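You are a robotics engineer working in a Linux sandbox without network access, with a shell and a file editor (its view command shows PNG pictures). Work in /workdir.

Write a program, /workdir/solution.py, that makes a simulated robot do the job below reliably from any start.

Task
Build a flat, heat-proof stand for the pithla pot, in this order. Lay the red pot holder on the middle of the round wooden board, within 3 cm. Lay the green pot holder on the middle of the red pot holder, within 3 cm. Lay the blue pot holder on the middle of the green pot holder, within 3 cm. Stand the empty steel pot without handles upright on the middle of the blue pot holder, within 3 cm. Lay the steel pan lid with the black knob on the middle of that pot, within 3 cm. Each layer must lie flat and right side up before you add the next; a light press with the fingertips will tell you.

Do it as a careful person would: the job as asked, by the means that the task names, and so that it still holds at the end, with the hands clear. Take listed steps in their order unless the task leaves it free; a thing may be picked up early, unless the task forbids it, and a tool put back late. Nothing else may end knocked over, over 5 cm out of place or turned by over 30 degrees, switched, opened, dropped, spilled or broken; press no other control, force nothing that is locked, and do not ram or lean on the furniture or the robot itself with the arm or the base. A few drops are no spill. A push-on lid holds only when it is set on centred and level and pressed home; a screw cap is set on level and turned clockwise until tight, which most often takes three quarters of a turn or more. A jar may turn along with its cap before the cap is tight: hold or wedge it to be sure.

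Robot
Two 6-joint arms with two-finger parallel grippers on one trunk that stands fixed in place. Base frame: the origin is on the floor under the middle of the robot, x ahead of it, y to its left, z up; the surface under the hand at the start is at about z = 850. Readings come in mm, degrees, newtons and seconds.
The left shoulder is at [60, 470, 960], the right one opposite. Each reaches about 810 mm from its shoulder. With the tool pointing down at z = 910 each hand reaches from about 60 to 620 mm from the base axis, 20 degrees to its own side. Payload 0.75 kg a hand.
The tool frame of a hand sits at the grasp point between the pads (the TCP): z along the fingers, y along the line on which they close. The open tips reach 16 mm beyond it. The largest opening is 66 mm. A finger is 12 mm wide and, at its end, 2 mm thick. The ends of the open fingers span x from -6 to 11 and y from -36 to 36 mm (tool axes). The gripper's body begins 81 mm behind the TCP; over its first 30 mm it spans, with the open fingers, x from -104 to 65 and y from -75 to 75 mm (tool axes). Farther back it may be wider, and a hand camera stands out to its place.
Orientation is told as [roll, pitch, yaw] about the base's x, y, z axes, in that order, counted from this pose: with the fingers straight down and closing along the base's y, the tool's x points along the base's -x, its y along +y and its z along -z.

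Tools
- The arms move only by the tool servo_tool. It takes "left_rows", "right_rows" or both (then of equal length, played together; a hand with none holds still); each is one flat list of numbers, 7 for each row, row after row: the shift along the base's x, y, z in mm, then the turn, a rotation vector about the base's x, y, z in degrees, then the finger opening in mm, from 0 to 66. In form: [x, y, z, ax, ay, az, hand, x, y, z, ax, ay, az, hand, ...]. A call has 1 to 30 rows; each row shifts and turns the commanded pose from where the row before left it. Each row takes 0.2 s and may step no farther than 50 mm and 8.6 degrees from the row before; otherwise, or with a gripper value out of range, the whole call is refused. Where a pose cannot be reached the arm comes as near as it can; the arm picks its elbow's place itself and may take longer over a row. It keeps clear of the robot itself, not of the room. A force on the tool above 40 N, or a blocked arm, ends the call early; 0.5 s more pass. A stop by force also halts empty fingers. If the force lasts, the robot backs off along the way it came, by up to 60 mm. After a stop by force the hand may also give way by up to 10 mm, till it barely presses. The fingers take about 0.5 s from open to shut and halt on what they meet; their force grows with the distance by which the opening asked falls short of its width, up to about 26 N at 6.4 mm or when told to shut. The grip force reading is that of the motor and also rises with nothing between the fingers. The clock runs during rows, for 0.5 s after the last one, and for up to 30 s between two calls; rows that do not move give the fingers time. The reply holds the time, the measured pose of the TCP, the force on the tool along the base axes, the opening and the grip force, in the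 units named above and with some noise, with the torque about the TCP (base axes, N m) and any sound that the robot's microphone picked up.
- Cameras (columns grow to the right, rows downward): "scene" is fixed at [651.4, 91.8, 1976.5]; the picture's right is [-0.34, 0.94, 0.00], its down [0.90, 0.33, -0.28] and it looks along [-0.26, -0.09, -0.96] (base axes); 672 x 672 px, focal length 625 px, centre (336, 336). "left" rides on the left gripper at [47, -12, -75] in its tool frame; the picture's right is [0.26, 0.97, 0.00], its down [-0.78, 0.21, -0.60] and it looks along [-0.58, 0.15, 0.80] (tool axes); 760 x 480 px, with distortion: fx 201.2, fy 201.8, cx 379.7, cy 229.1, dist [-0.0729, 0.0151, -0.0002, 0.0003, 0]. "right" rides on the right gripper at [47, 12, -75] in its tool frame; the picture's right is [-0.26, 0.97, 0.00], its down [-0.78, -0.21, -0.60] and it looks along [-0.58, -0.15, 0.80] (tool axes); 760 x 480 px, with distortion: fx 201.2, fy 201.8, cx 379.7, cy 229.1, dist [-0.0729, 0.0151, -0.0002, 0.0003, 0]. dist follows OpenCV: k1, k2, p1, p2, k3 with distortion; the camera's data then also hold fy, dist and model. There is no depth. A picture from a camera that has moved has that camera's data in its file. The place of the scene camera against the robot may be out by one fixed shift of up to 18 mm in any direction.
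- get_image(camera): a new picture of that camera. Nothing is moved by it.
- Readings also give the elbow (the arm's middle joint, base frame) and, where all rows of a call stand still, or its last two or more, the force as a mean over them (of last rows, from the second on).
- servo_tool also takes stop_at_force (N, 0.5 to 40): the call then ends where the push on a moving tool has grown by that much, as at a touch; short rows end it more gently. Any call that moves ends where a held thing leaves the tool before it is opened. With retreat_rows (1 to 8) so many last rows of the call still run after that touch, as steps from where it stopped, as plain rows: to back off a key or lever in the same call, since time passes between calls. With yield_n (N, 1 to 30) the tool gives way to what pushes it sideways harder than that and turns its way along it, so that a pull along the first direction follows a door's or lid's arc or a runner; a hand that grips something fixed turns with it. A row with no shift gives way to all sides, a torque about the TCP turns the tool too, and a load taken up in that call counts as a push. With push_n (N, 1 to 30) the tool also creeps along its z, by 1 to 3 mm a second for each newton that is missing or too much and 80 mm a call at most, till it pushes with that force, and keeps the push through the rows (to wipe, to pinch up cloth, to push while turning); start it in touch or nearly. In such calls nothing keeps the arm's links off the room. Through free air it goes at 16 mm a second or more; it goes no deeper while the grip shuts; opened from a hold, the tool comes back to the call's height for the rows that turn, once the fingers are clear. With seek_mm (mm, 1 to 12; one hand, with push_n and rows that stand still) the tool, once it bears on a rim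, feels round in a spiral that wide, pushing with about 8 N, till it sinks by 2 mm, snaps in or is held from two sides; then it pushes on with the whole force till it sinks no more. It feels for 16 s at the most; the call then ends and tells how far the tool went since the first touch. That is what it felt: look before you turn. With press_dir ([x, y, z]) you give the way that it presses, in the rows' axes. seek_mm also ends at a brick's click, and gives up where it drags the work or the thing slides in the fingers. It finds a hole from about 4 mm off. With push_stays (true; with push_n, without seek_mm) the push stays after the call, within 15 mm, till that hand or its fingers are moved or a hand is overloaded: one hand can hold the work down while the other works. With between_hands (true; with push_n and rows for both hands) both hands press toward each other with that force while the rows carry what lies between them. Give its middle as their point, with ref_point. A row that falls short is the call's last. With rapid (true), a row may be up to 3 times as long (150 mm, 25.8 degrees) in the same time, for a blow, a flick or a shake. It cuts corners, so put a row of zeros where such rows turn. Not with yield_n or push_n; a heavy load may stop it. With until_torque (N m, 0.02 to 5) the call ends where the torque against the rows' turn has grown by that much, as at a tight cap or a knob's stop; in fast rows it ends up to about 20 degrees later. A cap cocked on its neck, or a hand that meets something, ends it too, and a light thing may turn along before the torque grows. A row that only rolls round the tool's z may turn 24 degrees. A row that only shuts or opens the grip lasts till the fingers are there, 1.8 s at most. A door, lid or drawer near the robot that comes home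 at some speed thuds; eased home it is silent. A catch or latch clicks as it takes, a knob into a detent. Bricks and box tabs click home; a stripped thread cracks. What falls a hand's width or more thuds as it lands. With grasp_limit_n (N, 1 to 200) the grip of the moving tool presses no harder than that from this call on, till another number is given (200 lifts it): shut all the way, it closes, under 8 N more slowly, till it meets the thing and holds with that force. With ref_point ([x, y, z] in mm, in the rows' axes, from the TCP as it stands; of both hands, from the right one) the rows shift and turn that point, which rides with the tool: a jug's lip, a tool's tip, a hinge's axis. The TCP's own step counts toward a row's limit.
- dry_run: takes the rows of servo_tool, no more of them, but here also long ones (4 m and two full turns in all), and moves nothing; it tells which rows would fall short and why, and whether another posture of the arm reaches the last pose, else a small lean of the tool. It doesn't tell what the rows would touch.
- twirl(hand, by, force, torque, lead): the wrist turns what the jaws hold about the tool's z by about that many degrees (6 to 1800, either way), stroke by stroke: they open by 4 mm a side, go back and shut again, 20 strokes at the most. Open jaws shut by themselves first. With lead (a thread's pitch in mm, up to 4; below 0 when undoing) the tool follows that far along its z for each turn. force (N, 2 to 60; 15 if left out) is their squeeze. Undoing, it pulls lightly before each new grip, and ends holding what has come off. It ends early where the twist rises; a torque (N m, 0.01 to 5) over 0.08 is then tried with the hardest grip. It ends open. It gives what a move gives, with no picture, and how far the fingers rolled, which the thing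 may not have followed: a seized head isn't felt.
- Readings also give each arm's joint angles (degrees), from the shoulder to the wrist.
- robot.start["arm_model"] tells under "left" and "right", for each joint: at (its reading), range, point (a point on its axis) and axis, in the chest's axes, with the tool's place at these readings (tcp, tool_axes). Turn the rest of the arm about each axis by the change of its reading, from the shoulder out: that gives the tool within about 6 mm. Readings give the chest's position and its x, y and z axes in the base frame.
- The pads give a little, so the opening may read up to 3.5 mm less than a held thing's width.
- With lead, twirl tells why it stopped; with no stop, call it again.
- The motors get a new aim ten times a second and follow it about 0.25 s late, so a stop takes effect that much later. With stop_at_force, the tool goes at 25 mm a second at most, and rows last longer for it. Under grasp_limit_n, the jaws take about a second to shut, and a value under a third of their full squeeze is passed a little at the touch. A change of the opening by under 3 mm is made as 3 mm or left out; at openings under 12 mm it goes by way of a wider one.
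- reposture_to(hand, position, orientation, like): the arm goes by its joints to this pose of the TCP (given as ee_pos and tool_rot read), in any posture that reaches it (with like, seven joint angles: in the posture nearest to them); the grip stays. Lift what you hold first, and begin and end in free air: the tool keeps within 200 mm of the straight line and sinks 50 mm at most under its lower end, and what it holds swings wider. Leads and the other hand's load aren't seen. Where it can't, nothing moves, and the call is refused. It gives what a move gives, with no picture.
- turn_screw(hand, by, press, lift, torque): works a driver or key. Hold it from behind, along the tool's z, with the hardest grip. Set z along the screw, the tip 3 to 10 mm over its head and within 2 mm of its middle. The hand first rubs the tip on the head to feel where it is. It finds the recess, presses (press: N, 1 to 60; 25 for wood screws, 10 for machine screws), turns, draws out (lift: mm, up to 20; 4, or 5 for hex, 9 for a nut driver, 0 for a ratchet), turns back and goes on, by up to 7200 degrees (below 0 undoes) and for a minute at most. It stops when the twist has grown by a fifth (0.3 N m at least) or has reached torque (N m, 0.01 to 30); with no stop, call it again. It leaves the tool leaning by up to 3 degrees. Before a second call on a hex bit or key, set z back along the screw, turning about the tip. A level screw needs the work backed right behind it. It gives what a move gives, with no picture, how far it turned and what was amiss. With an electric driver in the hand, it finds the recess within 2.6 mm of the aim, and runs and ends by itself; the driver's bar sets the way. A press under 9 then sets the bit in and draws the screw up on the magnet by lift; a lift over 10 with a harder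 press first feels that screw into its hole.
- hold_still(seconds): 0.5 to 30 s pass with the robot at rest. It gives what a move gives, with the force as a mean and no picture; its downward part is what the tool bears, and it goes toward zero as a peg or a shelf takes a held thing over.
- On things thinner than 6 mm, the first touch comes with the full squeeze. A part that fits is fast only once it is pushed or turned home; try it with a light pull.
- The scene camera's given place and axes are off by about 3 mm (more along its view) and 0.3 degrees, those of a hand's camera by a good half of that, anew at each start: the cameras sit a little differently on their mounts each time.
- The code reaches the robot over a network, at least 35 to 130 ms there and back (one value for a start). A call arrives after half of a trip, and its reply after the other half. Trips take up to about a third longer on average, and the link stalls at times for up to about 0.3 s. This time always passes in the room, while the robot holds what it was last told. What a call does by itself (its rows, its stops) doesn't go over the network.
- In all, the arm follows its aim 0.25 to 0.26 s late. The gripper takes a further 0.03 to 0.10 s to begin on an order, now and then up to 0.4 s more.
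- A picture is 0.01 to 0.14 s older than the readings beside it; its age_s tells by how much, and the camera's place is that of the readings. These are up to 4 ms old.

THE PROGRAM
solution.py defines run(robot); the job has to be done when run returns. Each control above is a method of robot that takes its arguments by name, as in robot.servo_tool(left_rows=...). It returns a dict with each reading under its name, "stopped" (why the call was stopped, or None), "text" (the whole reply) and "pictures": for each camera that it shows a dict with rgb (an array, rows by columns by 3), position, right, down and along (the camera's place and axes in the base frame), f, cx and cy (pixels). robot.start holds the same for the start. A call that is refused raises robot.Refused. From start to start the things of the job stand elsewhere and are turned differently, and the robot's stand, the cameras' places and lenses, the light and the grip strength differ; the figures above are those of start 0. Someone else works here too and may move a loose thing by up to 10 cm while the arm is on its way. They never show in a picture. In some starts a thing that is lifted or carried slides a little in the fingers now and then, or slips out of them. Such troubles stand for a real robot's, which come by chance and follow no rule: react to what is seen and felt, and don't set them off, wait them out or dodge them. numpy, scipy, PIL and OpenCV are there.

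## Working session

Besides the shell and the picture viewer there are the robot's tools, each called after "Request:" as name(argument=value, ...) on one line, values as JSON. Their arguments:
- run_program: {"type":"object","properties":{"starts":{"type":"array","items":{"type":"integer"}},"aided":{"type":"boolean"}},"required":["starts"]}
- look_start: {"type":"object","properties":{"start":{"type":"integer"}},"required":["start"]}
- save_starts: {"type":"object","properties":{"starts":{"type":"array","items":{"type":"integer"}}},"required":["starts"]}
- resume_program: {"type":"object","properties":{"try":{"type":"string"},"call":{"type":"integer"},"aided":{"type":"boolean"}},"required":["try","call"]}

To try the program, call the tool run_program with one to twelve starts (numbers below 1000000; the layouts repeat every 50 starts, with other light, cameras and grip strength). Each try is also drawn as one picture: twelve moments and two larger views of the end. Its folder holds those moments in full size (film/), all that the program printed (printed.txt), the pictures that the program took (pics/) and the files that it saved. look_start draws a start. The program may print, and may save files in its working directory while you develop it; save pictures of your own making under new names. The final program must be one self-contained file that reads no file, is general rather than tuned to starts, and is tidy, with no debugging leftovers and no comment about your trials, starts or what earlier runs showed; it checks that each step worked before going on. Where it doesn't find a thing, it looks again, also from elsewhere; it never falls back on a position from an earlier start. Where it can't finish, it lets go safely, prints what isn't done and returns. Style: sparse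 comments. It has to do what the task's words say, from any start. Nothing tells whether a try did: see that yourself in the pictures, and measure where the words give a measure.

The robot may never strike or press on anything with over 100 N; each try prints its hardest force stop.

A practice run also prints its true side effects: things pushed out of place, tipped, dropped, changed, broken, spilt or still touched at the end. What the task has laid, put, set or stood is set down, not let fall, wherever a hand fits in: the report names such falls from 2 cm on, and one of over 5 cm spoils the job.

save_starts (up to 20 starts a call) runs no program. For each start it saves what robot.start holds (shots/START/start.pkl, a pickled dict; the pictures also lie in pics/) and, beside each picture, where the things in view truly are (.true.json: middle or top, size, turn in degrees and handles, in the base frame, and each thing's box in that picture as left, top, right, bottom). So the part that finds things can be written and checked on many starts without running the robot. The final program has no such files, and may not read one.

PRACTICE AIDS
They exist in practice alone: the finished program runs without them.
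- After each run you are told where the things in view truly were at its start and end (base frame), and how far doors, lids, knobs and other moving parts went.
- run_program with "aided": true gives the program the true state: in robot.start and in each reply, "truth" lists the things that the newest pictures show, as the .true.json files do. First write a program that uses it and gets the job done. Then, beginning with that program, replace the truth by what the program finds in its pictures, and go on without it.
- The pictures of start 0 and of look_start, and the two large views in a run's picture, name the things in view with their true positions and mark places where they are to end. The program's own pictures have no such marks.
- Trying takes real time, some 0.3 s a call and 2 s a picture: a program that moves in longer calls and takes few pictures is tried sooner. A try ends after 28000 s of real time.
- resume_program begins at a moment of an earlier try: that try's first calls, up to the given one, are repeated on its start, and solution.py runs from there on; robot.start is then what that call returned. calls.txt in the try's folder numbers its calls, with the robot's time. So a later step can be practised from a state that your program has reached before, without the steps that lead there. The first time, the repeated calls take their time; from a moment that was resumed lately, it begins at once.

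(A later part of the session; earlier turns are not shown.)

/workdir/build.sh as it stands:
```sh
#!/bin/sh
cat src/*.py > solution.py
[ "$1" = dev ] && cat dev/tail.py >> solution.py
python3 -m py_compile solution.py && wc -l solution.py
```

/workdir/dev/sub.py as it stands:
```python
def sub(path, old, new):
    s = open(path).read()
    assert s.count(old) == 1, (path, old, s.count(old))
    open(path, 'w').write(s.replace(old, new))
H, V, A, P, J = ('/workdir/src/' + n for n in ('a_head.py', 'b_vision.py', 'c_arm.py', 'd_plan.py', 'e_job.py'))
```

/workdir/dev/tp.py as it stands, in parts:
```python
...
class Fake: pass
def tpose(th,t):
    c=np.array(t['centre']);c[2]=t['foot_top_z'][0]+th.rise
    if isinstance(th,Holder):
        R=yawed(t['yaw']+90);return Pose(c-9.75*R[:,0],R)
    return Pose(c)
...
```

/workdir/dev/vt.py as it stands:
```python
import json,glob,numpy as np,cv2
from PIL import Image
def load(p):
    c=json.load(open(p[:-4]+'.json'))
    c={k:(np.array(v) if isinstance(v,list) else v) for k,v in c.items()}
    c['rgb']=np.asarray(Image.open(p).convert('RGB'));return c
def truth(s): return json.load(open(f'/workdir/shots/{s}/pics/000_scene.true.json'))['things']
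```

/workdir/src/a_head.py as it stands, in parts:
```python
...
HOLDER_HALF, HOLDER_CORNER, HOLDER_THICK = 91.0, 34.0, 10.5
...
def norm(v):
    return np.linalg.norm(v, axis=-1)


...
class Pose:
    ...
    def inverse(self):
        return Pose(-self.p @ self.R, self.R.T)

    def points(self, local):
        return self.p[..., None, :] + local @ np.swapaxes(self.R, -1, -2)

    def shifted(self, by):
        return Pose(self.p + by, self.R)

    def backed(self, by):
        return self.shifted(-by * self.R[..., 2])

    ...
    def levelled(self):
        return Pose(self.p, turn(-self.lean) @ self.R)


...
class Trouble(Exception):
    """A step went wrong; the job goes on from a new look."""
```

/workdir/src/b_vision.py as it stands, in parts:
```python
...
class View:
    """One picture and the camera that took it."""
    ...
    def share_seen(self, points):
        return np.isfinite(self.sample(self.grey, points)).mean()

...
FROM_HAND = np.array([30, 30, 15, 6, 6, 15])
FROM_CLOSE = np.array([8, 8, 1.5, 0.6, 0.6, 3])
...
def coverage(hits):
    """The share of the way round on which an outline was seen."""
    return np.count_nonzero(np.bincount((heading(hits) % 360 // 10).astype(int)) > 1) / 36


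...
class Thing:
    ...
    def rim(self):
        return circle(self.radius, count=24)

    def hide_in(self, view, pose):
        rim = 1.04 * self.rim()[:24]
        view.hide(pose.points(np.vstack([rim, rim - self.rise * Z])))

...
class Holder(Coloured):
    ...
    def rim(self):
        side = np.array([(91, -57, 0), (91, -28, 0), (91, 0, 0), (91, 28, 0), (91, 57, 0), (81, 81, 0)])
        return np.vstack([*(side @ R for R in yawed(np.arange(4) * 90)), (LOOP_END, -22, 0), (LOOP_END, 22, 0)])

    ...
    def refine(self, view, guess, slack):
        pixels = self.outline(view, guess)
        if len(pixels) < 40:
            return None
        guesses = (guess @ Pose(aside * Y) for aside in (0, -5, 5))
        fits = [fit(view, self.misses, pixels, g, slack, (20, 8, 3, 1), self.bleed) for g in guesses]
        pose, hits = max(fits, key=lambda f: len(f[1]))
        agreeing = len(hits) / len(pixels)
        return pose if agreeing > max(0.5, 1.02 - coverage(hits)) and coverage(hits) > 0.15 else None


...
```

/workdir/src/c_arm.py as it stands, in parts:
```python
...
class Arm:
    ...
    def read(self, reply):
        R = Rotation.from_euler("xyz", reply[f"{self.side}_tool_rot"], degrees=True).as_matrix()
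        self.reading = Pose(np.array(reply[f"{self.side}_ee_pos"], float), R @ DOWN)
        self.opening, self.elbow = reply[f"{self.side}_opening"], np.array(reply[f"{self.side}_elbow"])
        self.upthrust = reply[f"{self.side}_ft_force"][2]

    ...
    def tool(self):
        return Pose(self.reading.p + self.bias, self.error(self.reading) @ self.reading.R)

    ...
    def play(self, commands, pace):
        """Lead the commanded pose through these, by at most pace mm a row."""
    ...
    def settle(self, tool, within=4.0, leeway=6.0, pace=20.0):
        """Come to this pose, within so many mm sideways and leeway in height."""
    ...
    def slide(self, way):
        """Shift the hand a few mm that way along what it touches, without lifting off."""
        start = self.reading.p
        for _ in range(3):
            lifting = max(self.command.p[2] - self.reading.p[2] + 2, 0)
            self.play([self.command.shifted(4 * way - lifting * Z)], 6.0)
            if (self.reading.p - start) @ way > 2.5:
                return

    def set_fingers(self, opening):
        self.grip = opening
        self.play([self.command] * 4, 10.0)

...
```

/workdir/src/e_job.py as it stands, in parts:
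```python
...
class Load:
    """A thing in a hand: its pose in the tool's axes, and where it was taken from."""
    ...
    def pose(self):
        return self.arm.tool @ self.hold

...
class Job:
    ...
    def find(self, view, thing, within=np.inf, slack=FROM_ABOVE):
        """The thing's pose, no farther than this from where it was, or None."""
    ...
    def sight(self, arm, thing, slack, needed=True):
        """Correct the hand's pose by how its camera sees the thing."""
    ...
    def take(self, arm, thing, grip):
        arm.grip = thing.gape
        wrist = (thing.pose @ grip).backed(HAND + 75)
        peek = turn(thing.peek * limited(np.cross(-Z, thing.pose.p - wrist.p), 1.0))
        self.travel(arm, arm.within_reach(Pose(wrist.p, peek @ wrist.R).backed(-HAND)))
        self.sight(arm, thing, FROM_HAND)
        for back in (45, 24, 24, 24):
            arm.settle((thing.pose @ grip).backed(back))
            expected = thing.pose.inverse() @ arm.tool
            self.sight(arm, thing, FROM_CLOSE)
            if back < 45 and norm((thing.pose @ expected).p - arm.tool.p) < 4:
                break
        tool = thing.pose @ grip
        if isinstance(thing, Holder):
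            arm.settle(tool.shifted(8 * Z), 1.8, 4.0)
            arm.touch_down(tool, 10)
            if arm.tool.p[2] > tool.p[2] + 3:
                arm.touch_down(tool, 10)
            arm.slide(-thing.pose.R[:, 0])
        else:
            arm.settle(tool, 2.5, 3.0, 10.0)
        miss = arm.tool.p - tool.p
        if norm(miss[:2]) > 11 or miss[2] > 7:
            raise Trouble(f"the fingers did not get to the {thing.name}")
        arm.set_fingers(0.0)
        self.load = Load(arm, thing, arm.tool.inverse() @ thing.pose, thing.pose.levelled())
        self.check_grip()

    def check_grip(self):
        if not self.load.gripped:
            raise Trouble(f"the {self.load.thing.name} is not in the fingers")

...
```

```bash
cd /workdir && cp -r src src_bak_016 && cd dev && python3 - <<'E'
from sub import *
sub(A, '''        """Shift the hand a few mm that way along what it touches, without lifting off."""
        start = self.reading.p
        for _ in range(3):
            lifting = max(self.command.p[2] - self.reading.p[2] + 2, 0)
            self.play([self.command.shifted(4 * way - lifting * Z)], 6.0)
            if (self.reading.p - start) @ way > 2.5:
                return
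''', '''        """Shift the hand a few mm that way along what it touches, neither lifting off nor digging in."""
        start = self.reading.p
        for _ in range(3):
            lifting = max(self.command.p[2] - self.reading.p[2] + 2, 0)
            self.play([self.command.shifted(4 * way - lifting * Z)], 6.0)
            if self.upthrust > 12:
                self.play([self.command.shifted(2 * Z)], 6.0)
            if (self.reading.p - start) @ way > 2.5:
                return
        self.play([self.command.shifted(-4 * way)], 6.0)
''')
sub(J, '''        self.sight(arm, thing, FROM_HAND)
        for back in (45, 24, 24, 24):
            arm.settle((thing.pose @ grip).backed(back))
            expected = thing.pose.inverse() @ arm.tool
            self.sight(arm, thing, FROM_CLOSE)
            if back < 45 and norm((thing.pose @ expected).p - arm.tool.p) < 4:
                break
''', '''        self.sight(arm, thing, FROM_HAND)
        for back in (45, 24, 24, 24):
            arm.settle((thing.pose @ grip).backed(back))
            expected = thing.pose.inverse() @ arm.tool
            self.sight(arm, thing, FROM_CLOSE)
            surprise = norm((thing.pose @ expected).p - arm.tool.p)
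            if surprise > 12:
                raise Trouble(f"the {thing.name} has been moved")
            if surprise < 4 and back < 45:
                break
''')
sub(J, '''        arm.set_fingers(0.0)
        self.load = Load(arm, thing, arm.tool.inverse() @ thing.pose, thing.pose.levelled())
        self.check_grip()
''', '''        self.load = Load(arm, thing, grip.inverse(), thing.pose.levelled())
        arm.set_fingers(0.0)
        self.load.hold = arm.tool.inverse() @ thing.pose
        self.check_grip()
''')
sub(V, '''        agreeing = len(hits) / len(pixels)
        return pose if agreeing > max(0.5, 1.02 - coverage(hits)) and coverage(hits) > 0.15 else None
''', '''        seen = coverage(hits) + 0.1 * (np.count_nonzero(hits[:, 0] > HOLDER_HALF + 6) > 50)
        return pose if seen > 0.15 and len(hits) / len(pixels) > max(0.5, 1.02 - seen) else None
''')
E
cd .. && ./build.sh dev
```

```text
1170 solution.py
```

Request:
run_program(starts=[28,33,30,21,23,26,27,29,34,36,39,32], aided=true)

```text
start 28: the program ran to its end; ended at 378 s after 349 calls; force stops 0; side effects: none; picture: runs/017_start28/film.png
truly, at the start (base frame, mm): pot holder middle [318.0, 323.0, 856.0], turned 73.0 degrees; round rolling board middle [370.0, 70.0, 861.0], turned -90.0 degrees; pot holder middle [309.0, -173.0, 856.0], turned -86.0 degrees; pot holder middle [467.0, -389.0, 856.0], turned -86.0 degrees; small steel pot middle [546.0, -145.0, 894.0], turned 84.0 degrees; steel pan lid middle [590.0, 290.0, 870.0], turned -90.0 degrees; top brown cabinet drawer middle [521.0, 100.0, 728.0], slid to 0.0 (shut 0.0, open 575.0)
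truly, at the end (base frame, mm): pot holder middle [402.0, 50.0, 878.0], turned 73.0 degrees; round rolling board middle [415.0, 42.0, 861.0], turned -90.0 degrees; pot holder middle [406.0, 43.0, 888.0], turned 147.0 degrees; pot holder middle [405.0, 47.0, 899.0], turned 118.0 degrees; small steel pot middle [403.0, 48.0, 947.0], turned 97.0 degrees; steel pan lid middle [399.0, 49.0, 1011.0], turned -90.0 degrees
truly, parts that move: top brown cabinet drawer slides from 0 (shut) to 575 (open) mm: 0 at the start, 0 to 0 on the way, 0 at the end; second brown cabinet drawer slides from 0 (shut) to 575 (open) mm: 0 at the start, 0 to 0 on the way, 0 at the end
[20] choose red p left cost 3 lean 0 camx 1.0 stack [420.3  38.5 878. ]
[82] choose green right cost 7 lean 0 camx 1.0 stack [417.7  46.5 888.5]
[142] choose blue  right cost 10 lean 0 camx -1.0 stack [417.   45.7 899. ]
[203] choose steel right cost 5 lean 20 camx 0.7 stack [409.1  50.3 991.5]
[256] choose pan l left cost 5 lean 35 camx -0.4 stack [404.1  46.9 992.5]
[304] choose pan l left cost 2 lean 35 camx -0.2 stack [404.1  46.9 992.5]
Done: each layer lies flat on the middle of the one below.

start 33: the program ran to its end; ended at 480 s after 465 calls; force stops 0; side effects: none; picture: runs/017_start33/film.png
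truly, at the start (base frame, mm): pot holder middle [333.0, 447.0, 856.0], turned 100.0 degrees; round rolling board middle [370.0, 170.0, 861.0], turned -90.0 degrees; pot holder middle [350.0, -70.0, 856.0], turned -90.0 degrees; pot holder middle [380.0, -332.0, 856.0], turned 92.0 degrees; small steel pot middle [592.0, -126.0, 894.0], turned 14.0 degrees; steel pan lid middle [590.0, 390.0, 870.0], turned -90.0 degrees; top brown cabinet drawer middle [521.0, 200.0, 728.0], slid to 0.0 (shut 0.0, open 575.0)
truly, at the end (base frame, mm): pot holder middle [370.0, 173.0, 878.0], turned 132.0 degrees; round rolling board middle [370.0, 170.0, 861.0], turned -90.0 degrees; pot holder middle [373.0, 179.0, 888.0], turned 28.0 degrees; pot holder middle [371.0, 173.0, 899.0], turned 75.0 degrees; small steel pot middle [372.0, 173.0, 947.0], turned 19.0 degrees; steel pan lid middle [373.0, 172.0, 1011.0], turned -90.0 degrees; chopped green chilli bowl middle [340.0, -540.0, 868.0], turned -90.0 degrees
truly, parts that move: top brown cabinet drawer slides from 0 (shut) to 575 (open) mm: 0 at the start, 0 to 0 on the way, 0 at the end; second brown cabinet drawer slides from 0 (shut) to 575 (open) mm: 0 at the start, 0 to 0 on the way, 0 at the end
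[21] choose red p left cost 7 lean 0 camx 1.0 stack [367.2 167.1 878. ]
[86] choose green right cost 15 lean 15 camx -1.0 relay [340. -80. 856.]
[128] choose green left cost 3 lean 0 camx 1.0 stack [366.2 159.7 888.5]
[193] choose blue  right cost 10 lean 0 camx 1.0 relay [340. -80. 856.]
[236] choose blue  left cost 4 lean 0 camx -1.0 stack [373.9 164.3 899. ]
[305] choose steel right cost 8 lean 12 camx 0.5 relay [320. -80. 938.]
[347] choose steel left cost 2 lean 12 camx 0.9 stack [369.4 166.5 991.5]
[411] choose pan l left cost 3 lean 20 camx -0.9 stack [366.7 165.8 992.5]
Done: each layer lies flat on the middle of the one below.

start 30: the program ran to its end; ended at 492 s after 460 calls; force stops 0; side effects: none; picture: runs/017_start30/film.png
truly, at the start (base frame, mm): pot holder middle [333.0, 451.0, 856.0], turned -14.0 degrees; round rolling board middle [370.0, 170.0, 861.0], turned -90.0 degrees; pot holder middle [371.0, -90.0, 856.0], turned 93.0 degrees; pot holder middle [392.0, -360.0, 856.0], turned 175.0 degrees; small steel pot middle [605.0, -115.0, 894.0], turned -122.0 degrees; steel pan lid middle [590.0, 390.0, 870.0], turned -90.0 degrees; chopped coriander bowl middle [655.0, -290.0, 868.0], turned -90.0 degrees; chopped green chilli bowl middle [340.0, -540.0, 868.0], turned -90.0 degrees
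truly, at the end (base frame, mm): pot holder middle [368.0, 187.0, 878.0], turned -25.0 degrees; round rolling board middle [370.0, 170.0, 861.0], turned -90.0 degrees; pot holder middle [366.0, 185.0, 888.0], turned 37.0 degrees; pot holder middle [368.0, 186.0, 899.0], turned -3.0 degrees; small steel pot middle [358.0, 183.0, 947.0], turned -120.0 degrees; steel pan lid middle [351.0, 185.0, 1010.0], turned -76.0 degrees; chopped green chilli bowl middle [340.0, -540.0, 868.0], turned -90.0 degrees
truly, parts that move: top brown cabinet drawer slides from 0 (shut) to 575 (open) mm: 0 at the start, 0 to 0 on the way, 0 at the end
[20] choose red p left cost 0 lean 0 camx -1.0 stack [370.9 160.1 878. ]
[84] choose green right cost 12 lean 0 camx -1.0 relay [ 380. -100.  856.]
[127] choose green left cost 7 lean 15 camx 1.0 stack [370.1 165.4 888.5]
[197] choose blue  right cost 18 lean 15 camx 1.0 relay [380. -80. 856.]
[240] choose blue  left cost 4 lean 0 camx 1.0 stack [361.8 170.3 899. ]
[306] choose steel right cost 12 lean 20 camx 0.7 relay [360. -80. 938.]
[348] choose steel left cost 3 lean 12 camx 0.9 stack [364.4 178.7 991.5]
[407] choose pan l left cost 2 lean 20 camx -0.9 stack [358.  178.8 992.5]
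Done: each layer lies flat on the middle of the one below.

start 21: the program ran to its end; ended at 314 s after 293 calls; force stops 0; side effects: none; picture: runs/017_start21/film.png
truly, at the start (base frame, mm): pot holder middle [324.0, 352.0, 856.0], turned 12.0 degrees; round rolling board middle [370.0, 70.0, 861.0], turned -90.0 degrees; pot holder middle [350.0, -170.0, 856.0], turned -90.0 degrees; pot holder middle [425.0, -419.0, 856.0], turned 0.0 degrees; small steel pot middle [599.0, -67.0, 894.0], turned -109.0 degrees; steel pan lid middle [590.0, 290.0, 870.0], turned -90.0 degrees; chopped coriander bowl middle [655.0, -390.0, 868.0], turned -90.0 degrees; top brown cabinet drawer middle [521.0, 100.0, 728.0], slid to 0.0 (shut 0.0, open 575.0)
truly, at the end (base frame, mm): pot holder middle [366.0, 77.0, 878.0], turned -2.0 degrees; round rolling board middle [370.0, 70.0, 861.0], turned -90.0 degrees; pot holder middle [363.0, 64.0, 888.0], turned 149.0 degrees; pot holder middle [363.0, 64.0, 899.0], turned 119.0 degrees; small steel pot middle [364.0, 63.0, 947.0], turned -103.0 degrees; steel pan lid middle [361.0, 63.0, 1011.0], turned -91.0 degrees
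truly, parts that move: top brown cabinet drawer slides from 0 (shut) to 575 (open) mm: 0 at the start, 0 to 0 on the way, 0 at the end
[20] choose red p left cost 1 lean 0 camx -1.0 stack [362.1  67.8 878. ]
[74] choose green right cost 5 lean 0 camx 1.0 stack [363.8  77.8 888.5]
[131] choose blue  right cost 7 lean 15 camx -1.0 stack [363.8  77.  899. ]
[195] choose steel right cost 10 lean 30 camx 0.7 stack [359.4  71.9 991.5]
[244] choose pan l left cost 3 lean 20 camx -0.7 stack [358.9  65.  992.5]
Done: each layer lies flat on the middle of the one below.

start 23: the program ran to its end; ended at 316 s after 297 calls; force stops 0; side effects: none; picture: runs/017_start23/film.png
truly, at the start (base frame, mm): pot holder middle [311.0, 347.0, 856.0], turned 3.0 degrees; round rolling board middle [370.0, 70.0, 861.0], turned -90.0 degrees; pot holder middle [366.0, -164.0, 856.0], turned -84.0 degrees; pot holder middle [421.0, -428.0, 856.0], turned 4.0 degrees; small steel pot middle [593.0, -190.0, 894.0], turned 6.0 degrees; steel pan lid middle [590.0, 290.0, 870.0], turned -90.0 degrees; top brown cabinet drawer middle [521.0, 100.0, 728.0], slid to 0.0 (shut 0.0, open 575.0)
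truly, at the end (base frame, mm): pot holder middle [368.0, 78.0, 878.0], turned -1.0 degrees; round rolling board middle [369.0, 70.0, 861.0], turned -90.0 degrees; pot holder middle [366.0, 67.0, 888.0], turned 148.0 degrees; pot holder middle [369.0, 63.0, 899.0], turned 180.0 degrees; small steel pot middle [367.0, 66.0, 947.0], turned 5.0 degrees; steel pan lid middle [369.0, 68.0, 1011.0], turned -91.0 degrees
truly, parts that move: top brown cabinet drawer slides from 0 (shut) to 575 (open) mm: 0 at the start, 0 to 0 on the way, 0 at the end
[19] choose red p left cost 1 lean 0 camx -1.0 stack [366.4  56.3 878. ]
[81] choose green right cost 7 lean 0 camx 1.0 stack [368.8  67.5 888.5]
[141] choose blue  right cost 6 lean 0 camx -1.0 stack [365.8  70.8 899. ]
[207] choose steel right cost 3 lean 20 camx 0.9 stack [364.4  65.3 991.5]
[256] choose pan l left cost 3 lean 20 camx -0.7 stack [365.2  58.3 992.5]
Done: each layer lies flat on the middle of the one below.

start 26: the program ran to its end; ended at 327 s after 304 calls; force stops 0; side effects: none; picture: runs/017_start26/film.png
truly, at the start (base frame, mm): pot holder middle [324.0, 352.0, 856.0], turned 23.0 degrees; round rolling board middle [370.0, 70.0, 861.0], turned -90.0 degrees; pot holder middle [350.0, -170.0, 856.0], turned -90.0 degrees; pot holder middle [412.0, -415.0, 856.0], turned -176.0 degrees; small steel pot middle [570.0, -189.0, 894.0], turned -78.0 degrees; steel pan lid middle [590.0, 290.0, 870.0], turned -90.0 degrees; top brown cabinet drawer middle [521.0, 100.0, 728.0], slid to 0.0 (shut 0.0, open 575.0)
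truly, at the end (base frame, mm): pot holder middle [364.0, 80.0, 878.0], turned 0.0 degrees; round rolling board middle [370.0, 70.0, 861.0], turned -90.0 degrees; pot holder middle [361.0, 66.0, 888.0], turned 150.0 degrees; pot holder middle [362.0, 64.0, 899.0], turned 149.0 degrees; small steel pot middle [364.0, 68.0, 947.0], turned -77.0 degrees; steel pan lid middle [362.0, 71.0, 1011.0], turned -89.0 degrees
truly, parts that move: top brown cabinet drawer slides from 0 (shut) to 575 (open) mm: 0 at the start, 0 to 0 on the way, 0 at the end
[22] choose red p left cost 1 lean 0 camx -1.0 stack [360.8  65.2 878. ]
[85] choose green right cost 7 lean 0 camx 1.0 stack [359.3  78.5 888.5]
[145] choose blue  right cost 7 lean 0 camx 1.0 stack [359.4  77.4 899. ]
[212] choose steel right cost 4 lean 20 camx 0.9 stack [357.9  71.2 991.5]
[259] choose pan l left cost 3 lean 20 camx -0.7 stack [357.2  68.1 992.5]
Done: each layer lies flat on the middle of the one below.

start 27: the program ran to its end; ended at 344 s after 309 calls; force stops 0; side effects: none; picture: runs/017_start27/film.png
truly, at the start (base frame, mm): pot holder middle [317.0, 311.0, 856.0], turned 93.0 degrees; round rolling board middle [370.0, 70.0, 861.0], turned -90.0 degrees; pot holder middle [373.0, -178.0, 856.0], turned -97.0 degrees; pot holder middle [314.0, -425.0, 856.0], turned -179.0 degrees; small steel pot middle [592.0, -179.0, 894.0], turned -94.0 degrees; steel pan lid middle [590.0, 290.0, 870.0], turned -90.0 degrees; top brown cabinet drawer middle [521.0, 100.0, 728.0], slid to 0.0 (shut 0.0, open 575.0)
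truly, at the end (base frame, mm): pot holder middle [357.0, 74.0, 878.0], turned 87.0 degrees; round rolling board middle [370.0, 70.0, 861.0], turned -90.0 degrees; pot holder middle [365.0, 69.0, 888.0], turned 148.0 degrees; pot holder middle [369.0, 67.0, 899.0], turned 180.0 degrees; small steel pot middle [365.0, 68.0, 947.0], turned -85.0 degrees; steel pan lid middle [364.0, 73.0, 1011.0], turned -91.0 degrees
truly, parts that move: top brown cabinet drawer slides from 0 (shut) to 575 (open) mm: 0 at the start, 0 to 0 on the way, 0 at the end
[17] choose red p left cost 1 lean 0 camx -1.0 stack [376.2  68.  878. ]
[77] choose green right cost 7 lean 0 camx 1.0 stack [373.4  75.2 888.5]
[141] choose blue  right cost 7 lean 15 camx 1.0 stack [369.4  78.1 899. ]
[208] choose steel right cost 4 lean 20 camx 0.9 stack [369.   71.8 991.5]
[261] choose pan l left cost 3 lean 20 camx -0.7 stack [368.6  66.1 992.5]
Done: each layer lies flat on the middle of the one below.

start 29: the program ran to its end; ended at 536 s after 489 calls; force stops 0; side effects: none; picture: runs/017_start29/film.png
truly, at the start (base frame, mm): pot holder middle [309.0, 465.0, 856.0], turned -97.0 degrees; round rolling board middle [370.0, 170.0, 861.0], turned -90.0 degrees; pot holder middle [335.0, -84.0, 856.0], turned -73.0 degrees; pot holder middle [348.0, -334.0, 856.0], turned 179.0 degrees; small steel pot middle [564.0, -103.0, 894.0], turned 81.0 degrees; steel pan lid middle [590.0, 390.0, 870.0], turned -90.0 degrees; top brown cabinet drawer middle [521.0, 200.0, 728.0], slid to 0.0 (shut 0.0, open 575.0)
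truly, at the end (base frame, mm): pot holder middle [365.0, 175.0, 878.0], turned -71.0 degrees; round rolling board middle [370.0, 170.0, 861.0], turned -90.0 degrees; pot holder middle [357.0, 174.0, 888.0], turned 35.0 degrees; pot holder middle [356.0, 170.0, 899.0], turned 63.0 degrees; small steel pot middle [355.0, 169.0, 947.0], turned 85.0 degrees; steel pan lid middle [353.0, 170.0, 1011.0], turned -89.0 degrees; chopped green chilli bowl middle [340.0, -540.0, 868.0], turned -90.0 degrees
truly, parts that move: top brown cabinet drawer slides from 0 (shut) to 575 (open) mm: 0 at the start, 0 to 0 on the way, 0 at the end; second brown cabinet drawer slides from 0 (shut) to 575 (open) mm: 0 at the start, 0 to 0 on the way, 0 at the end
[20] choose red p left cost 1 lean 0 camx -1.0 stack [358.4 168.6 878. ]
[86] choose green right cost 15 lean 0 camx 1.0 relay [320. -80. 856.]
[129] choose green left cost 2 lean 0 camx 1.0 stack [364.5 170.4 888.5]
[200] choose blue  right cost 9 lean 0 camx -1.0 relay [320. -80. 856.]
[254] choose blue  left cost 3 lean 0 camx 1.0 stack [364.  170.1 899. ]
[326] choose steel right cost 7 lean 12 camx 0.7 relay [280. -40. 938.]
[367] choose steel left cost 1 lean 12 camx 1.0 stack [353.4 168.4 991.5]
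[427] choose pan l left cost 2 lean 20 camx -0.9 stack [348.7 169.1 992.5]
Done: each layer lies flat on the middle of the one below.

start 34: the program ran to its end; ended at 496 s after 444 calls; force stops 0; side effects: none; picture: runs/017_start34/film.png
truly, at the start (base frame, mm): pot holder middle [300.0, 403.0, 856.0], turned 176.0 degrees; round rolling board middle [370.0, 120.0, 861.0], turned -90.0 degrees; pot holder middle [320.0, -124.0, 856.0], turned -95.0 degrees; pot holder middle [367.0, -380.0, 856.0], turned -85.0 degrees; small steel pot middle [564.0, -171.0, 894.0], turned -174.0 degrees; steel pan lid middle [590.0, 340.0, 870.0], turned -90.0 degrees; top brown cabinet drawer middle [521.0, 150.0, 728.0], slid to 0.0 (shut 0.0, open 575.0); chopped coriander bowl middle [655.0, -340.0, 868.0], turned -90.0 degrees
truly, at the end (base frame, mm): pot holder middle [358.0, 120.0, 878.0], turned 140.0 degrees; round rolling board middle [370.0, 120.0, 861.0], turned -90.0 degrees; pot holder middle [363.0, 124.0, 888.0], turned 4.0 degrees; pot holder middle [362.0, 107.0, 899.0], turned 179.0 degrees; small steel pot middle [359.0, 118.0, 947.0], turned -178.0 degrees; steel pan lid middle [358.0, 120.0, 1011.0], turned -88.0 degrees
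truly, parts that move: top brown cabinet drawer slides from 0 (shut) to 575 (open) mm: 0 at the start, 0 to 0 on the way, 0 at the end; second brown cabinet drawer slides from 0 (shut) to 575 (open) mm: 0 at the start, 0 to 0 on the way, 0 at the end
[20] choose red p left cost 1 lean 0 camx -1.0 stack [369.4 119.3 878. ]
[82] choose green right cost 15 lean 0 camx -1.0 relay [ 300. -140.  856.]
[122] choose green left cost 7 lean 15 camx -1.0 stack [365.5 110.  888.5]
[189] choose blue  right cost 10 lean 15 camx -1.0 stack [358.2 122.4 899. ]
Trying again: the right arm was stopped: stopped in row 4 (right hand): the held thing left the tool; the commanded pose is now the measured one
[208] choose blue  right cost 13 lean 30 camx -0.9 stack [358.3 122.4 899. ]
[279] choose steel right cost 7 lean 12 camx 0.0 relay [280. -80. 938.]
[317] choose steel left cost 2 lean 12 camx 1.0 stack [356.9 116.2 991.5]
[388] choose pan l left cost 2 lean 20 camx -0.8 stack [356.8 113.5 992.5]
Done: each layer lies flat on the middle of the one below.

start 36: the program ran to its end; ended at 342 s after 326 calls; force stops 0; side effects: none; picture: runs/017_start36/film.png
truly, at the start (base frame, mm): pot holder middle [340.0, 339.0, 856.0], turned 179.0 degrees; round rolling board middle [370.0, 20.0, 861.0], turned -90.0 degrees; pot holder middle [350.0, -220.0, 856.0], turned -90.0 degrees; pot holder middle [364.0, -528.0, 856.0], turned -1.0 degrees; small steel pot middle [613.0, -128.0, 894.0], turned -97.0 degrees; steel pan lid middle [590.0, 240.0, 870.0], turned -90.0 degrees; top brown cabinet drawer middle [521.0, 50.0, 728.0], slid to 0.0 (shut 0.0, open 575.0)
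truly, at the end (base frame, mm): pot holder middle [358.0, 24.0, 878.0], turned 89.0 degrees; round rolling board middle [370.0, 20.0, 861.0], turned -90.0 degrees; pot holder middle [364.0, 20.0, 888.0], turned 164.0 degrees; pot holder middle [363.0, 23.0, 899.0], turned 119.0 degrees; small steel pot middle [369.0, 22.0, 947.0], turned -96.0 degrees; steel pan lid middle [370.0, 24.0, 1011.0], turned -105.0 degrees
truly, parts that move: top brown cabinet drawer slides from 0 (shut) to 575 (open) mm: 0 at the start, 0 to 0 on the way, 0 at the end
[22] choose red p left cost 2 lean 0 camx -1.0 stack [370.7  19.6 878. ]
[88] choose green right cost 3 lean 0 camx 1.0 stack [367.   26.6 888.5]
[149] choose blue  right cost 2 lean 0 camx -1.0 stack [369.1  26.2 899. ]
[221] choose steel right cost 4 lean 20 camx 0.5 stack [362.3  27.7 991.5]
[272] choose pan l left cost 4 lean 35 camx -0.6 stack [367.4  20.7 992.5]
Done: each layer lies flat on the middle of the one below.

start 39: the program ran to its end; ended at 511 s after 489 calls; force stops 0; side effects: none; picture: runs/017_start39/film.png
truly, at the start (base frame, mm): pot holder middle [304.0, 418.0, 856.0], turned 0.0 degrees; round rolling board middle [370.0, 170.0, 861.0], turned -90.0 degrees; pot holder middle [363.0, -83.0, 856.0], turned 179.0 degrees; pot holder middle [350.0, -290.0, 856.0], turned -90.0 degrees; small steel pot middle [599.0, -45.0, 894.0], turned 84.0 degrees; steel pan lid middle [590.0, 390.0, 870.0], turned -90.0 degrees; top brown cabinet drawer middle [521.0, 200.0, 728.0], slid to 0.0 (shut 0.0, open 575.0)
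truly, at the end (base frame, mm): pot holder middle [367.0, 177.0, 878.0], turned -2.0 degrees; round rolling board middle [367.0, 171.0, 861.0], turned -89.0 degrees; pot holder middle [364.0, 172.0, 888.0], turned 69.0 degrees; pot holder middle [368.0, 172.0, 899.0], turned 40.0 degrees; small steel pot middle [366.0, 170.0, 947.0], turned 76.0 degrees; steel pan lid middle [362.0, 177.0, 1011.0], turned -83.0 degrees; chopped green chilli bowl middle [340.0, -540.0, 868.0], turned -90.0 degrees
truly, parts that move: top brown cabinet drawer slides from 0 (shut) to 575 (open) mm: 0 at the start, 0 to 0 on the way, 0 at the end; second brown cabinet drawer slides from 0 (shut) to 575 (open) mm: 0 at the start, 0 to 0 on the way, 0 at the end
[21] choose red p left cost 1 lean 0 camx -1.0 stack [368.9 166.2 878. ]
[90] choose green right cost 11 lean 0 camx -1.0 relay [340. -60. 856.]
[134] choose green left cost 4 lean 0 camx -1.0 stack [370.1 168.8 888.5]
[194] choose blue  right cost 9 lean 0 camx -1.0 relay [340. -80. 856.]
[248] choose blue  left cost 3 lean 0 camx 1.0 stack [370.1 164.7 899. ]
[313] choose steel right cost 16 lean 30 camx 0.7 relay [320. -40. 938.]
[356] choose steel left cost 1 lean 12 camx 0.9 stack [370.4 169.5 991.5]
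[417] choose pan l left cost 2 lean 20 camx -0.9 stack [365.6 168.5 992.5]
Trying again: the left arm was stopped: stopped in row 6 (left hand): the held thing left the tool; the commanded pose is now the measured one
[440] choose pan l left cost 3 lean 20 camx -0.9 stack [365.6 168.6 992.5]
Done: each layer lies flat on the middle of the one below.

start 32: the program ran to its end; ended at 319 s after 319 calls; force stops 0; side effects: none; picture: runs/017_start32/film.png
truly, at the start (base frame, mm): pot holder middle [353.0, 362.0, 856.0], turned 179.0 degrees; round rolling board middle [370.0, 70.0, 861.0], turned -90.0 degrees; pot holder middle [320.0, -179.0, 856.0], turned -176.0 degrees; pot holder middle [304.0, -406.0, 856.0], turned 94.0 degrees; small steel pot middle [631.0, -188.0, 894.0], turned -86.0 degrees; steel pan lid middle [590.0, 290.0, 870.0], turned -90.0 degrees; top brown cabinet drawer middle [521.0, 100.0, 728.0], slid to 0.0 (shut 0.0, open 575.0)
truly, at the end (base frame, mm): pot holder middle [364.0, 67.0, 878.0], turned 121.0 degrees; round rolling board middle [370.0, 70.0, 861.0], turned -90.0 degrees; pot holder middle [369.0, 61.0, 888.0], turned 149.0 degrees; pot holder middle [369.0, 57.0, 899.0], turned 148.0 degrees; small steel pot middle [376.0, 62.0, 947.0], turned -64.0 degrees; steel pan lid middle [374.0, 65.0, 1011.0], turned -94.0 degrees
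truly, parts that move: top brown cabinet drawer slides from 0 (shut) to 575 (open) mm: 0 at the start, 0 to 0 on the way, 0 at the end; second brown cabinet drawer slides from 0 (shut) to 575 (open) mm: 0 at the start, 0 to 0 on the way, 0 at the end; pot cupboard drawer slides from 0 (shut) to 575 (open) mm: 0 at the start, 0 to 0 on the way, 0 at the end
[19] choose red p left cost 1 lean 0 camx -1.0 stack [370.3  76.4 878. ]
[88] choose green right cost 4 lean 0 camx 1.0 stack [368.9  79.2 888.5]
[149] choose blue  right cost 20 lean 0 camx 1.0 stack [370.4  77.7 899. ]
[216] choose steel right cost 4 lean 20 camx 0.7 stack [368.   67.7 991.5]
[265] choose pan l left cost 3 lean 20 camx -0.7 stack [375.7  63.7 992.5]
Done: each layer lies flat on the middle of the one below.
```

Request:
save_starts(starts=[50,51,52,53,54,55,56,57,58,59,60,61,62,63,64,65,66,67,68,69])

```text
shots/50: start.pkl, pics/000_scene.true.json, pics/000_right.true.json, pics/000_left.true.json
shots/51: start.pkl, pics/000_scene.true.json, pics/000_right.true.json, pics/000_left.true.json
shots/52: start.pkl, pics/000_scene.true.json, pics/000_right.true.json, pics/000_left.true.json
shots/53: start.pkl, pics/000_scene.true.json, pics/000_right.true.json, pics/000_left.true.json
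shots/54: start.pkl, pics/000_scene.true.json, pics/000_right.true.json, pics/000_left.true.json
shots/55: start.pkl, pics/000_scene.true.json, pics/000_right.true.json, pics/000_left.true.json
shots/56: start.pkl, pics/000_scene.true.json, pics/000_right.true.json, pics/000_left.true.json
shots/57: start.pkl, pics/000_scene.true.json, pics/000_right.true.json, pics/000_left.true.json
shots/58: start.pkl, pics/000_scene.true.json, pics/000_right.true.json, pics/000_left.true.json
shots/59: start.pkl, pics/000_scene.true.json, pics/000_right.true.json, pics/000_left.true.json
shots/60: start.pkl, pics/000_scene.true.json, pics/000_right.true.json, pics/000_left.true.json
shots/61: start.pkl, pics/000_scene.true.json, pics/000_right.true.json, pics/000_left.true.json
shots/62: start.pkl, pics/000_scene.true.json, pics/000_right.true.json, pics/000_left.true.json
shots/63: start.pkl, pics/000_scene.true.json, pics/000_right.true.json, pics/000_left.true.json
shots/64: start.pkl, pics/000_scene.true.json, pics/000_right.true.json, pics/000_left.true.json
shots/65: start.pkl, pics/000_scene.true.json, pics/000_right.true.json, pics/000_left.true.json
shots/66: start.pkl, pics/000_scene.true.json, pics/000_right.true.json, pics/000_left.true.json
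shots/67: start.pkl, pics/000_scene.true.json, pics/000_right.true.json, pics/000_left.true.json
shots/68: start.pkl, pics/000_scene.true.json, pics/000_right.true.json, pics/000_left.true.json
shots/69: start.pkl, pics/000_scene.true.json, pics/000_right.true.json, pics/000_left.true.json
```

Request:
save_starts(starts=[70,71,72,73,74,75,76,77,78,79,80,81,82,83,84,85,86,87,88,89])

```text
shots/70: start.pkl, pics/000_scene.true.json, pics/000_right.true.json, pics/000_left.true.json
shots/71: start.pkl, pics/000_scene.true.json, pics/000_right.true.json, pics/000_left.true.json
shots/72: start.pkl, pics/000_scene.true.json, pics/000_right.true.json, pics/000_left.true.json
shots/73: start.pkl, pics/000_scene.true.json, pics/000_right.true.json, pics/000_left.true.json
shots/74: start.pkl, pics/000_scene.true.json, pics/000_right.true.json, pics/000_left.true.json
shots/75: start.pkl, pics/000_scene.true.json, pics/000_right.true.json, pics/000_left.true.json
shots/76: start.pkl, pics/000_scene.true.json, pics/000_right.true.json, pics/000_left.true.json
shots/77: start.pkl, pics/000_scene.true.json, pics/000_right.true.json, pics/000_left.true.json
shots/78: start.pkl, pics/000_scene.true.json, pics/000_right.true.json, pics/000_left.true.json
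shots/79: start.pkl, pics/000_scene.true.json, pics/000_right.true.json, pics/000_left.true.json
shots/80: start.pkl, pics/000_scene.true.json, pics/000_right.true.json, pics/000_left.true.json
shots/81: start.pkl, pics/000_scene.true.json, pics/000_right.true.json, pics/000_left.true.json
shots/82: start.pkl, pics/000_scene.true.json, pics/000_right.true.json, pics/000_left.true.json
shots/83: start.pkl, pics/000_scene.true.json, pics/000_right.true.json, pics/000_left.true.json
shots/84: start.pkl, pics/000_scene.true.json, pics/000_right.true.json, pics/000_left.true.json
shots/85: start.pkl, pics/000_scene.true.json, pics/000_right.true.json, pics/000_left.true.json
shots/86: start.pkl, pics/000_scene.true.json, pics/000_right.true.json, pics/000_left.true.json
shots/87: start.pkl, pics/000_scene.true.json, pics/000_right.true.json, pics/000_left.true.json
shots/88: start.pkl, pics/000_scene.true.json, pics/000_right.true.json, pics/000_left.true.json
shots/89: start.pkl, pics/000_scene.true.json, pics/000_right.true.json, pics/000_left.true.json
```

```bash
cd /workdir && cat dev/tp.py; cat runs/01[4-7]*/printed.txt | grep -E "Trying|Stopped" | sed 's/stopped in row [0-9]* //' | cut -c1-110 | sort | uniq -c | sort -rn; ls shots/0; python3 -c "
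import json;print(json.dumps(json.load(open('shots/0/pics/000_scene.true.json')))[:900])"
```

```text
from vt import *
import time,pickle,sys
exec(''.join(open(f).read() for f in sorted(glob.glob('/workdir/src/*.py'))))
np.set_printoptions(precision=0,suppress=True,linewidth=170)
class Fake: pass
def tpose(th,t):
    c=np.array(t['centre']);c[2]=t['foot_top_z'][0]+th.rise
    if isinstance(th,Holder):
        R=yawed(t['yaw']+90);return Pose(c-9.75*R[:,0],R)
    return Pose(c)
def setup(s):
    r=Fake();r.start=pickle.load(open(f'/workdir/shots/{s}/start.pkl','rb'))
    J=Job(r);T=truth(s);T=[T[1],T[0]]+T[2:6]
    for th,t in zip(J.layers,T): th.pose=tpose(th,t)
    v=View(r.start['pictures']['scene'])
    for a in J.arms: a.hide_in(v)
    J.clutter=find_clutter(v,J.layers);J.counter=find_counter(J.layers)
    return J,v
if __name__=='__main__':
  for s in map(int,sys.argv[1:]):
    J,v=setup(s);out=f'{s}: ';t0=time.time()
    for base,th in zip(J.layers,J.layers[1:]):
        out+=f'| {th.name[:3]} '
        for k in range(4):
            try: J.built=J.layers.index(th);m=J.choose(th)
            except Stuck as e: out+='STUCK';break
            g=th.pose@m.grip
            w=route(m.arm,g.shifted(35*Z),m.goal.shifted(35*Z)@m.grip,padded(J.heights(th)),m.grip.inverse(),th.underside)[1]
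            hi=max((p@m.grip.inverse()).p[2] for p in w)-th.rise-850
            out+=f'{m.arm.side[0]}{m.cost:.0f} L{np.degrees(np.arccos(min(1,-g.R[2,2]))):.0f} h{hi:.0f} s{m.arm.posture(g)[0]:.0f},{m.arm.posture(m.goal@m.grip)[0]:.0f} '+('' if m.onto_stack else f'>{m.goal.p[:2]} ')
            th.pose=m.goal
            if m.onto_stack:break
    print(out,f'{time.time()-t0:.0f}s',flush=True)
     23 Trying again: the right arm was stopped: (right hand): the force on the tool passed its limit at 40 N (the rea
      9 Trying again: the green pot holder is not in the fingers
      7 Trying again: the left arm was stopped: (left hand): the held thing left the tool; the commanded pose is now t
      4 Trying again: the red pot holder is not in the fingers
      3 Trying again: the right arm was stopped: (right hand): the held thing left the tool; the commanded pose is now
      3 Trying again: the blue pot holder is not where it was
      2 Trying again: the steel pot is not where it was
      2 Trying again: the fingers did not get to the green pot holder
      1 Trying again: the steel pot has been moved
      1 Trying again: the pan lid is not where it was
      1 Trying again: the left arm was stopped: (left hand): the force on the tool passed its limit at 50 N (the readi
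      1 Trying again: the green pot holder is not where it was
      1 Stopped: the steel pot would not lie flat in the middle. Not in place: steel pot, pan lid.
      1 Stopped: the red pot holder was not found. Not in place: red pot holder, green pot holder, blue pot holder, st
      1 Stopped: the green pot holder would not lie flat in the middle. Not in place: green pot holder, blue pot holde
      1 Stopped: no grip on the pan lid is within reach. Not in place: pan lid.
pics
start.pkl
{"time_s": 0.0, "things": [{"name": "pot holder", "centre": [316.0, 346.0, 856.0], "size": [182.0, 201.0, 12.0], "yaw": -11.0, "tilt": 0, "foot_top_z": [850.0, 862.0], "box": [462, 316, 589, 444]}, {"name": "round rolling board", "centre": [370.0, 70.0, 861.0], "size": [230.0, 230.0, 22.0], "yaw": -90.0, "tilt": 0, "foot_top_z": [850.0, 872.0], "box": [314, 297, 441, 421]}, {"name": "pot holder", "centre": [316.0, -174.0, 856.0], "size": [182.0, 201.0, 12.0], "yaw": -103.0, "tilt": 0, "foot_top_z": [850.0, 862.0], "box": [205, 227, 330, 344]}, {"name": "pot holder", "centre": [332.0, -438.0, 856.0], "size": [182.0, 201.0, 12.0], "yaw": -95.0, "tilt": 0, "foot_top_z": [850.0, 862.0], "box": [74, 194, 190, 303]}, {"name": "small steel pot", "centre": [566.0, -174.0, 894.0], "size": [158.0, 158.0, 88.0], "yaw": -108.0, "tilt": 0, "foot_top_z": [850.0, 938.0], "box": [155, 360, 251, 454]}, {
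```

```bash
cd /workdir && cat > dev/ts.py <<'E'
from tp import *
from multiprocessing import Pool
def one(s):
    r=Fake();r.start=pickle.load(open(f'/workdir/shots/{s}/start.pkl','rb'))
    J=Job(r);T=truth(s);T=[T[1],T[0]]+T[2:6]
    v=View(r.start['pictures']['scene'])
    for a in J.arms: a.hide_in(v)
    E=[];Yw=[];seen=[]
    for th,t in reversed(list(zip(J.layers,T))):
        tp=tpose(th,t);seen.append(v.share_seen(tp.points(th.rim())))
        p=J.find(v,th)
        if p is None: E.append(np.full(2,np.nan));Yw.append(0);continue
        th.pose=p;th.hide_in(v,p);E.append((p.p-tp.p)[:2]);Yw.append((p.yaw-tp.yaw+180)%360-180 if isinstance(th,Holder) else 0)
    E=np.array(E);m=np.nanmedian(E,axis=0);d=norm(E-m)
    bad=(~(d<8))|(np.abs(Yw)>6)
    g=np.asarray(r.start['pictures']['scene']['rgb']).reshape(-1,3).mean(0)
    return f"{s} rgb {g} shift {m} res {d} yaw {np.array(Yw)[2:5]}"+(f' BAD seen {np.array(seen)*100}' if bad.any() else '')
if __name__=='__main__':
    with Pool(4) as p:
        for l in p.imap(one,map(int,sys.argv[1:])): print(l,flush=True)
E
nproc; cd dev && OMP_NUM_THREADS=1 python3 ts.py $(seq 50 89)
```

```text
2
50 rgb [64. 60. 55.] shift [6. 4.] res [4. 3. 6. 2. 0. 0.] yaw [ 0. -0. -0.]
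51 rgb [70. 65. 61.] shift [ 1. -2.] res [3. 3. 8. 1. 6. 3.] yaw [-0.  0. -0.]
52 rgb [70. 69. 67.] shift [-3. -9.] res [4. 3. 6. 2. 1. 1.] yaw [ 0. -1.  0.]
53 rgb [72. 69. 66.] shift [ 0. -9.] res [3. 2. 7. 3. 4. 2.] yaw [1. 1. 0.]
54 rgb [64. 66. 65.] shift [-5.  9.] res [7. 5. 3. 5. 5. 2.] yaw [-0. -0.  0.]
55 rgb [62. 63. 61.] shift [8. 0.] res [3. 3. 4. 4. 1. 1.] yaw [-1. -0.  0.]
56 rgb [65. 63. 59.] shift [-10.   5.] res [7. 5. 3. 2. 5. 1.] yaw [ 0. -0.  0.]
57 rgb [74. 74. 70.] shift [-7. -4.] res [4. 3. 4. 3. 5. 1.] yaw [ 0. -1. -0.]
58 rgb [84. 80. 76.] shift [ 5. -7.] res [5. 2. 8. 5. 6. 2.] yaw [-0.  0. -0.] BAD seen [100. 100. 100. 100. 100. 100.]
59 rgb [66. 63. 60.] shift [-10.  -6.] res [4. 3. 4. 4. 1. 2.] yaw [ 0. -0. -0.]
60 rgb [81. 80. 77.] shift [-1.  7.] res [5. 4. 3. 3. 6. 1.] yaw [1. 0. 0.]
61 rgb [70. 66. 65.] shift [-3. -2.] res [5. 4. 5. 2. 7. 1.] yaw [1. 0. 0.]
62 rgb [92. 84. 77.] shift [-11.   0.] res [4. 4. 6. 2. 7. 2.] yaw [0. 1. 0.]
63 rgb [71. 70. 65.] shift [2. 7.] res [3. 2. 6. 4. 6. 2.] yaw [  0.  -0. -90.] BAD seen [100. 100. 100.  77.  46.  88.]
64 rgb [86. 82. 76.] shift [-12.   0.] res [4. 3. 2. 0. 5. 1.] yaw [-0.  0.  0.]
65 rgb [85. 84. 81.] shift [ 2. -6.] res [3. 2. 6. 5. 2. 2.] yaw [-0.  1.  1.]
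66 rgb [79. 78. 76.] shift [-3. -1.] res [2. 1. 3. 4. 3. 0.] yaw [-0. -0. -0.]
67 rgb [75. 71. 67.] shift [-9. -4.] res [5. 4. 6. 1. 2. 0.] yaw [ 1. -0.  0.]
68 rgb [62. 62. 60.] shift [-7.  8.] res [4. 2. 3. 4. 2. 2.] yaw [ 1. -0.  0.]
69 rgb [83. 80. 76.] shift [-1.  4.] res [1. 1. 3. 2. 4. 1.] yaw [-0.  1.  0.]
70 rgb [61. 58. 56.] shift [-2. -5.] res [3. 3. 3. 3. 2. 1.] yaw [-0. -1. -1.]
71 rgb [70. 69. 67.] shift [-5.  4.] res [1. 2. 4. 1. 2. 1.] yaw [ 1. -0.  0.]
72 rgb [74. 73. 71.] shift [-5.  3.] res [5. 2. 6. 2. 5. 3.] yaw [-0. -0. -1.]
73 rgb [75. 74. 73.] shift [-4. -1.] res [3. 2. 4. 2. 1. 1.] yaw [-0.  1. -0.]
74 rgb [81. 78. 73.] shift [ 1. -7.] res [3. 3. 4. 1. 5. 2.] yaw [0. 1. 0.]
75 rgb [80. 81. 79.] shift [ 6. -2.] res [2. 2. 0. 2. 3. 1.] yaw [ 0. 90. -0.] BAD seen [100. 100. 100.  65. 100.  79.]
76 rgb [75. 76. 74.] shift [ 1. -0.] res [ 2.  4.  4. nan  2.  1.] yaw [-0.  0. -0.] BAD seen [100. 100. 100.  54.  62.  71.]
77 rgb [65. 63. 60.] shift [-5. -2.] res [4. 3. 3. 2. 3. 2.] yaw [0. 0. 1.]
78 rgb [66. 64. 61.] shift [-4.  7.] res [2. 1. 4. 3. 3. 1.] yaw [0. 0. 0.]
79 rgb [80. 76. 73.] shift [ 8. -0.] res [2. 1. 1. 3. 3. 0.] yaw [-1. -0. -0.]
80 rgb [80. 76. 72.] shift [-8. -3.] res [4. 2. 2. 2. 4. 4.] yaw [  -0. -180.    0.] BAD seen [100. 100. 100.  92. 100.  71.]
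81 rgb [72. 70. 67.] shift [-4.  0.] res [5. 3. 6. 4. 5. 2.] yaw [-1. -1. -1.]
82 rgb [63. 60. 57.] shift [ 7. -8.] res [5. 6. 4. 2. 9. 1.] yaw [-1. -0.  1.] BAD seen [100. 100.  50.  77. 100.  50.]
83 rgb [66. 63. 59.] shift [2. 3.] res [1. 2. 2. 6. 2. 3.] yaw [-0. -0. 90.] BAD seen [100. 100. 100.  73.  69.  79.]
84 rgb [75. 73. 71.] shift [0. 3.] res [3. 2. 4. 4. 4. 1.] yaw [-0. -0. 90.] BAD seen [100. 100. 100.  62.  50.  71.]
85 rgb [67. 66. 64.] shift [10. -8.] res [3. 1. 4. 2. 5. 2.] yaw [ 1. -0.  0.]
86 rgb [83. 83. 80.] shift [-1. -9.] res [3. 3. 8. 4. 5. 1.] yaw [-0. -1. -0.] BAD seen [100. 100. 100.  77. 100. 100.]
87 rgb [69. 67. 63.] shift [-2. 11.] res [5. 4. 5. 4. 5. 2.] yaw [  -0.    1. -179.] BAD seen [100. 100. 100.  81.  50.  79.]
88 rgb [62. 61. 58.] shift [  9. -10.] res [5. 2. 5. 5. 5. 3.] yaw [ 0. -0. -0.]
89 rgb [61. 60. 56.] shift [-2.  6.] res [4. 3. 6. 1. 1. 3.] yaw [0. 0. 0.]
```

```bash
cd /workdir && cat > dev/st10.py <<'E'
import re,glob,sys
for f in sorted(sum([glob.glob(f'/workdir/runs/{p}*/log.txt') for p in sys.argv[1:]],[])):
    L=open(f).read().split('\n');ch=''
    for i,l in enumerate(L):
        if '=> choose' in l: ch=l[12:62]
        if l.startswith('TROUBLE lay') and ('left the tool' in l or ('not in the fingers' in l and 'take' not in L[i-1])):
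            last=[x for x in L[:i] if re.match(r'\s+\[\d+\] [lr] p',x)][-1]
            stage=[x for x in L[:i] if re.match(r'(CARRY|TAKE|ALIGN|SET_DOWN)',x)][-1].split()[0]
            nxt=[x for x in L[i:] if 'PIC' in x and 'scene' in x][:1]
            print(f.split('/')[-2],ch[:44],stage,last[:36].strip(),'->',nxt[0].split('truth')[-1] if nxt else '')
E
python3 dev/st10.py 01 | cut -c1-200
```

```text
013_start4 green left cost 3 lean 0 camx 1.0 stack [363 CARRY [139] l p [286.4  12.7 944. ] lead ->  [300.0, -113.0, 856.0] yaw 16.0 tilt 0 z [850.0, 862.0]
014_start14 blue  right cost 13 lean 0 camx 1.0 relay [  CARRY [163] r p [ 280.1 -243.9  915.2] l ->  [373.0, -256.0, 856.0] yaw 125.0 tilt 0 z [850.0, 862.0]
014_start14 pan l left cost 3 lean 20 camx -0.9 stack [4 TAKE [347] l p [642.5 336.6 916.3] lead ->  [639.0, 341.0, 870.0] yaw -91.0 tilt 0 z [850.0, 889.0]
015_start14 green right cost 10 lean 15 camx 1.0 stack [ TAKE [94] r p [ 422.8 -230.5  909.6] le ->  [399.0, -140.0, 856.0] yaw -168.0 tilt 0 z [850.0, 862.0]
015_start20 pan l left cost 4 lean 20 camx -0.7 stack [4 CARRY [340] l p [ 582.1  310.2 1002.5] l ->  [590.0, 336.0, 870.0] yaw -90.0 tilt 0 z [850.0, 889.0]
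015_start22 pan l left cost 2 lean 20 camx -0.9 stack [3 CARRY [411] l p [ 558.4  296.7 1025.1] l ->  [573.0, 317.0, 870.0] yaw -91.0 tilt 0 z [850.0, 889.0]
015_start22 pan l left cost 3 lean 20 camx -0.7 stack [3 CARRY [428] l p [572.6 314.4 994. ] lead ->  [577.0, 317.0, 870.0] yaw -93.0 tilt 0 z [850.0, 889.0]
016_start25 green left cost 2 lean 0 camx 1.0 stack [363 CARRY [146] l p [287.2  72.4 951.6] lead ->  [317.0, -57.0, 856.0] yaw 29.0 tilt 0 z [850.0, 862.0]
016_start37 pan l left cost 2 lean 20 camx -0.9 stack [3 TAKE [322] l p [591.2 338.2 925.6] lead ->  [589.0, 338.0, 870.0] yaw -91.0 tilt 0 z [850.0, 889.0]
017_start34 blue  right cost 10 lean 15 camx -1.0 stack  TAKE [204] r p [ 453.4 -371.5  888.2] l ->  [360.0, -381.0, 856.0] yaw -84.0 tilt 0 z [850.0, 862.0]
017_start39 pan l left cost 2 lean 20 camx -0.9 stack [3 CARRY [436] l p [ 558.2  353.9 1025.8] l ->  [575.0, 369.0, 870.0] yaw -88.0 tilt 0 z [850.0, 889.0]
```

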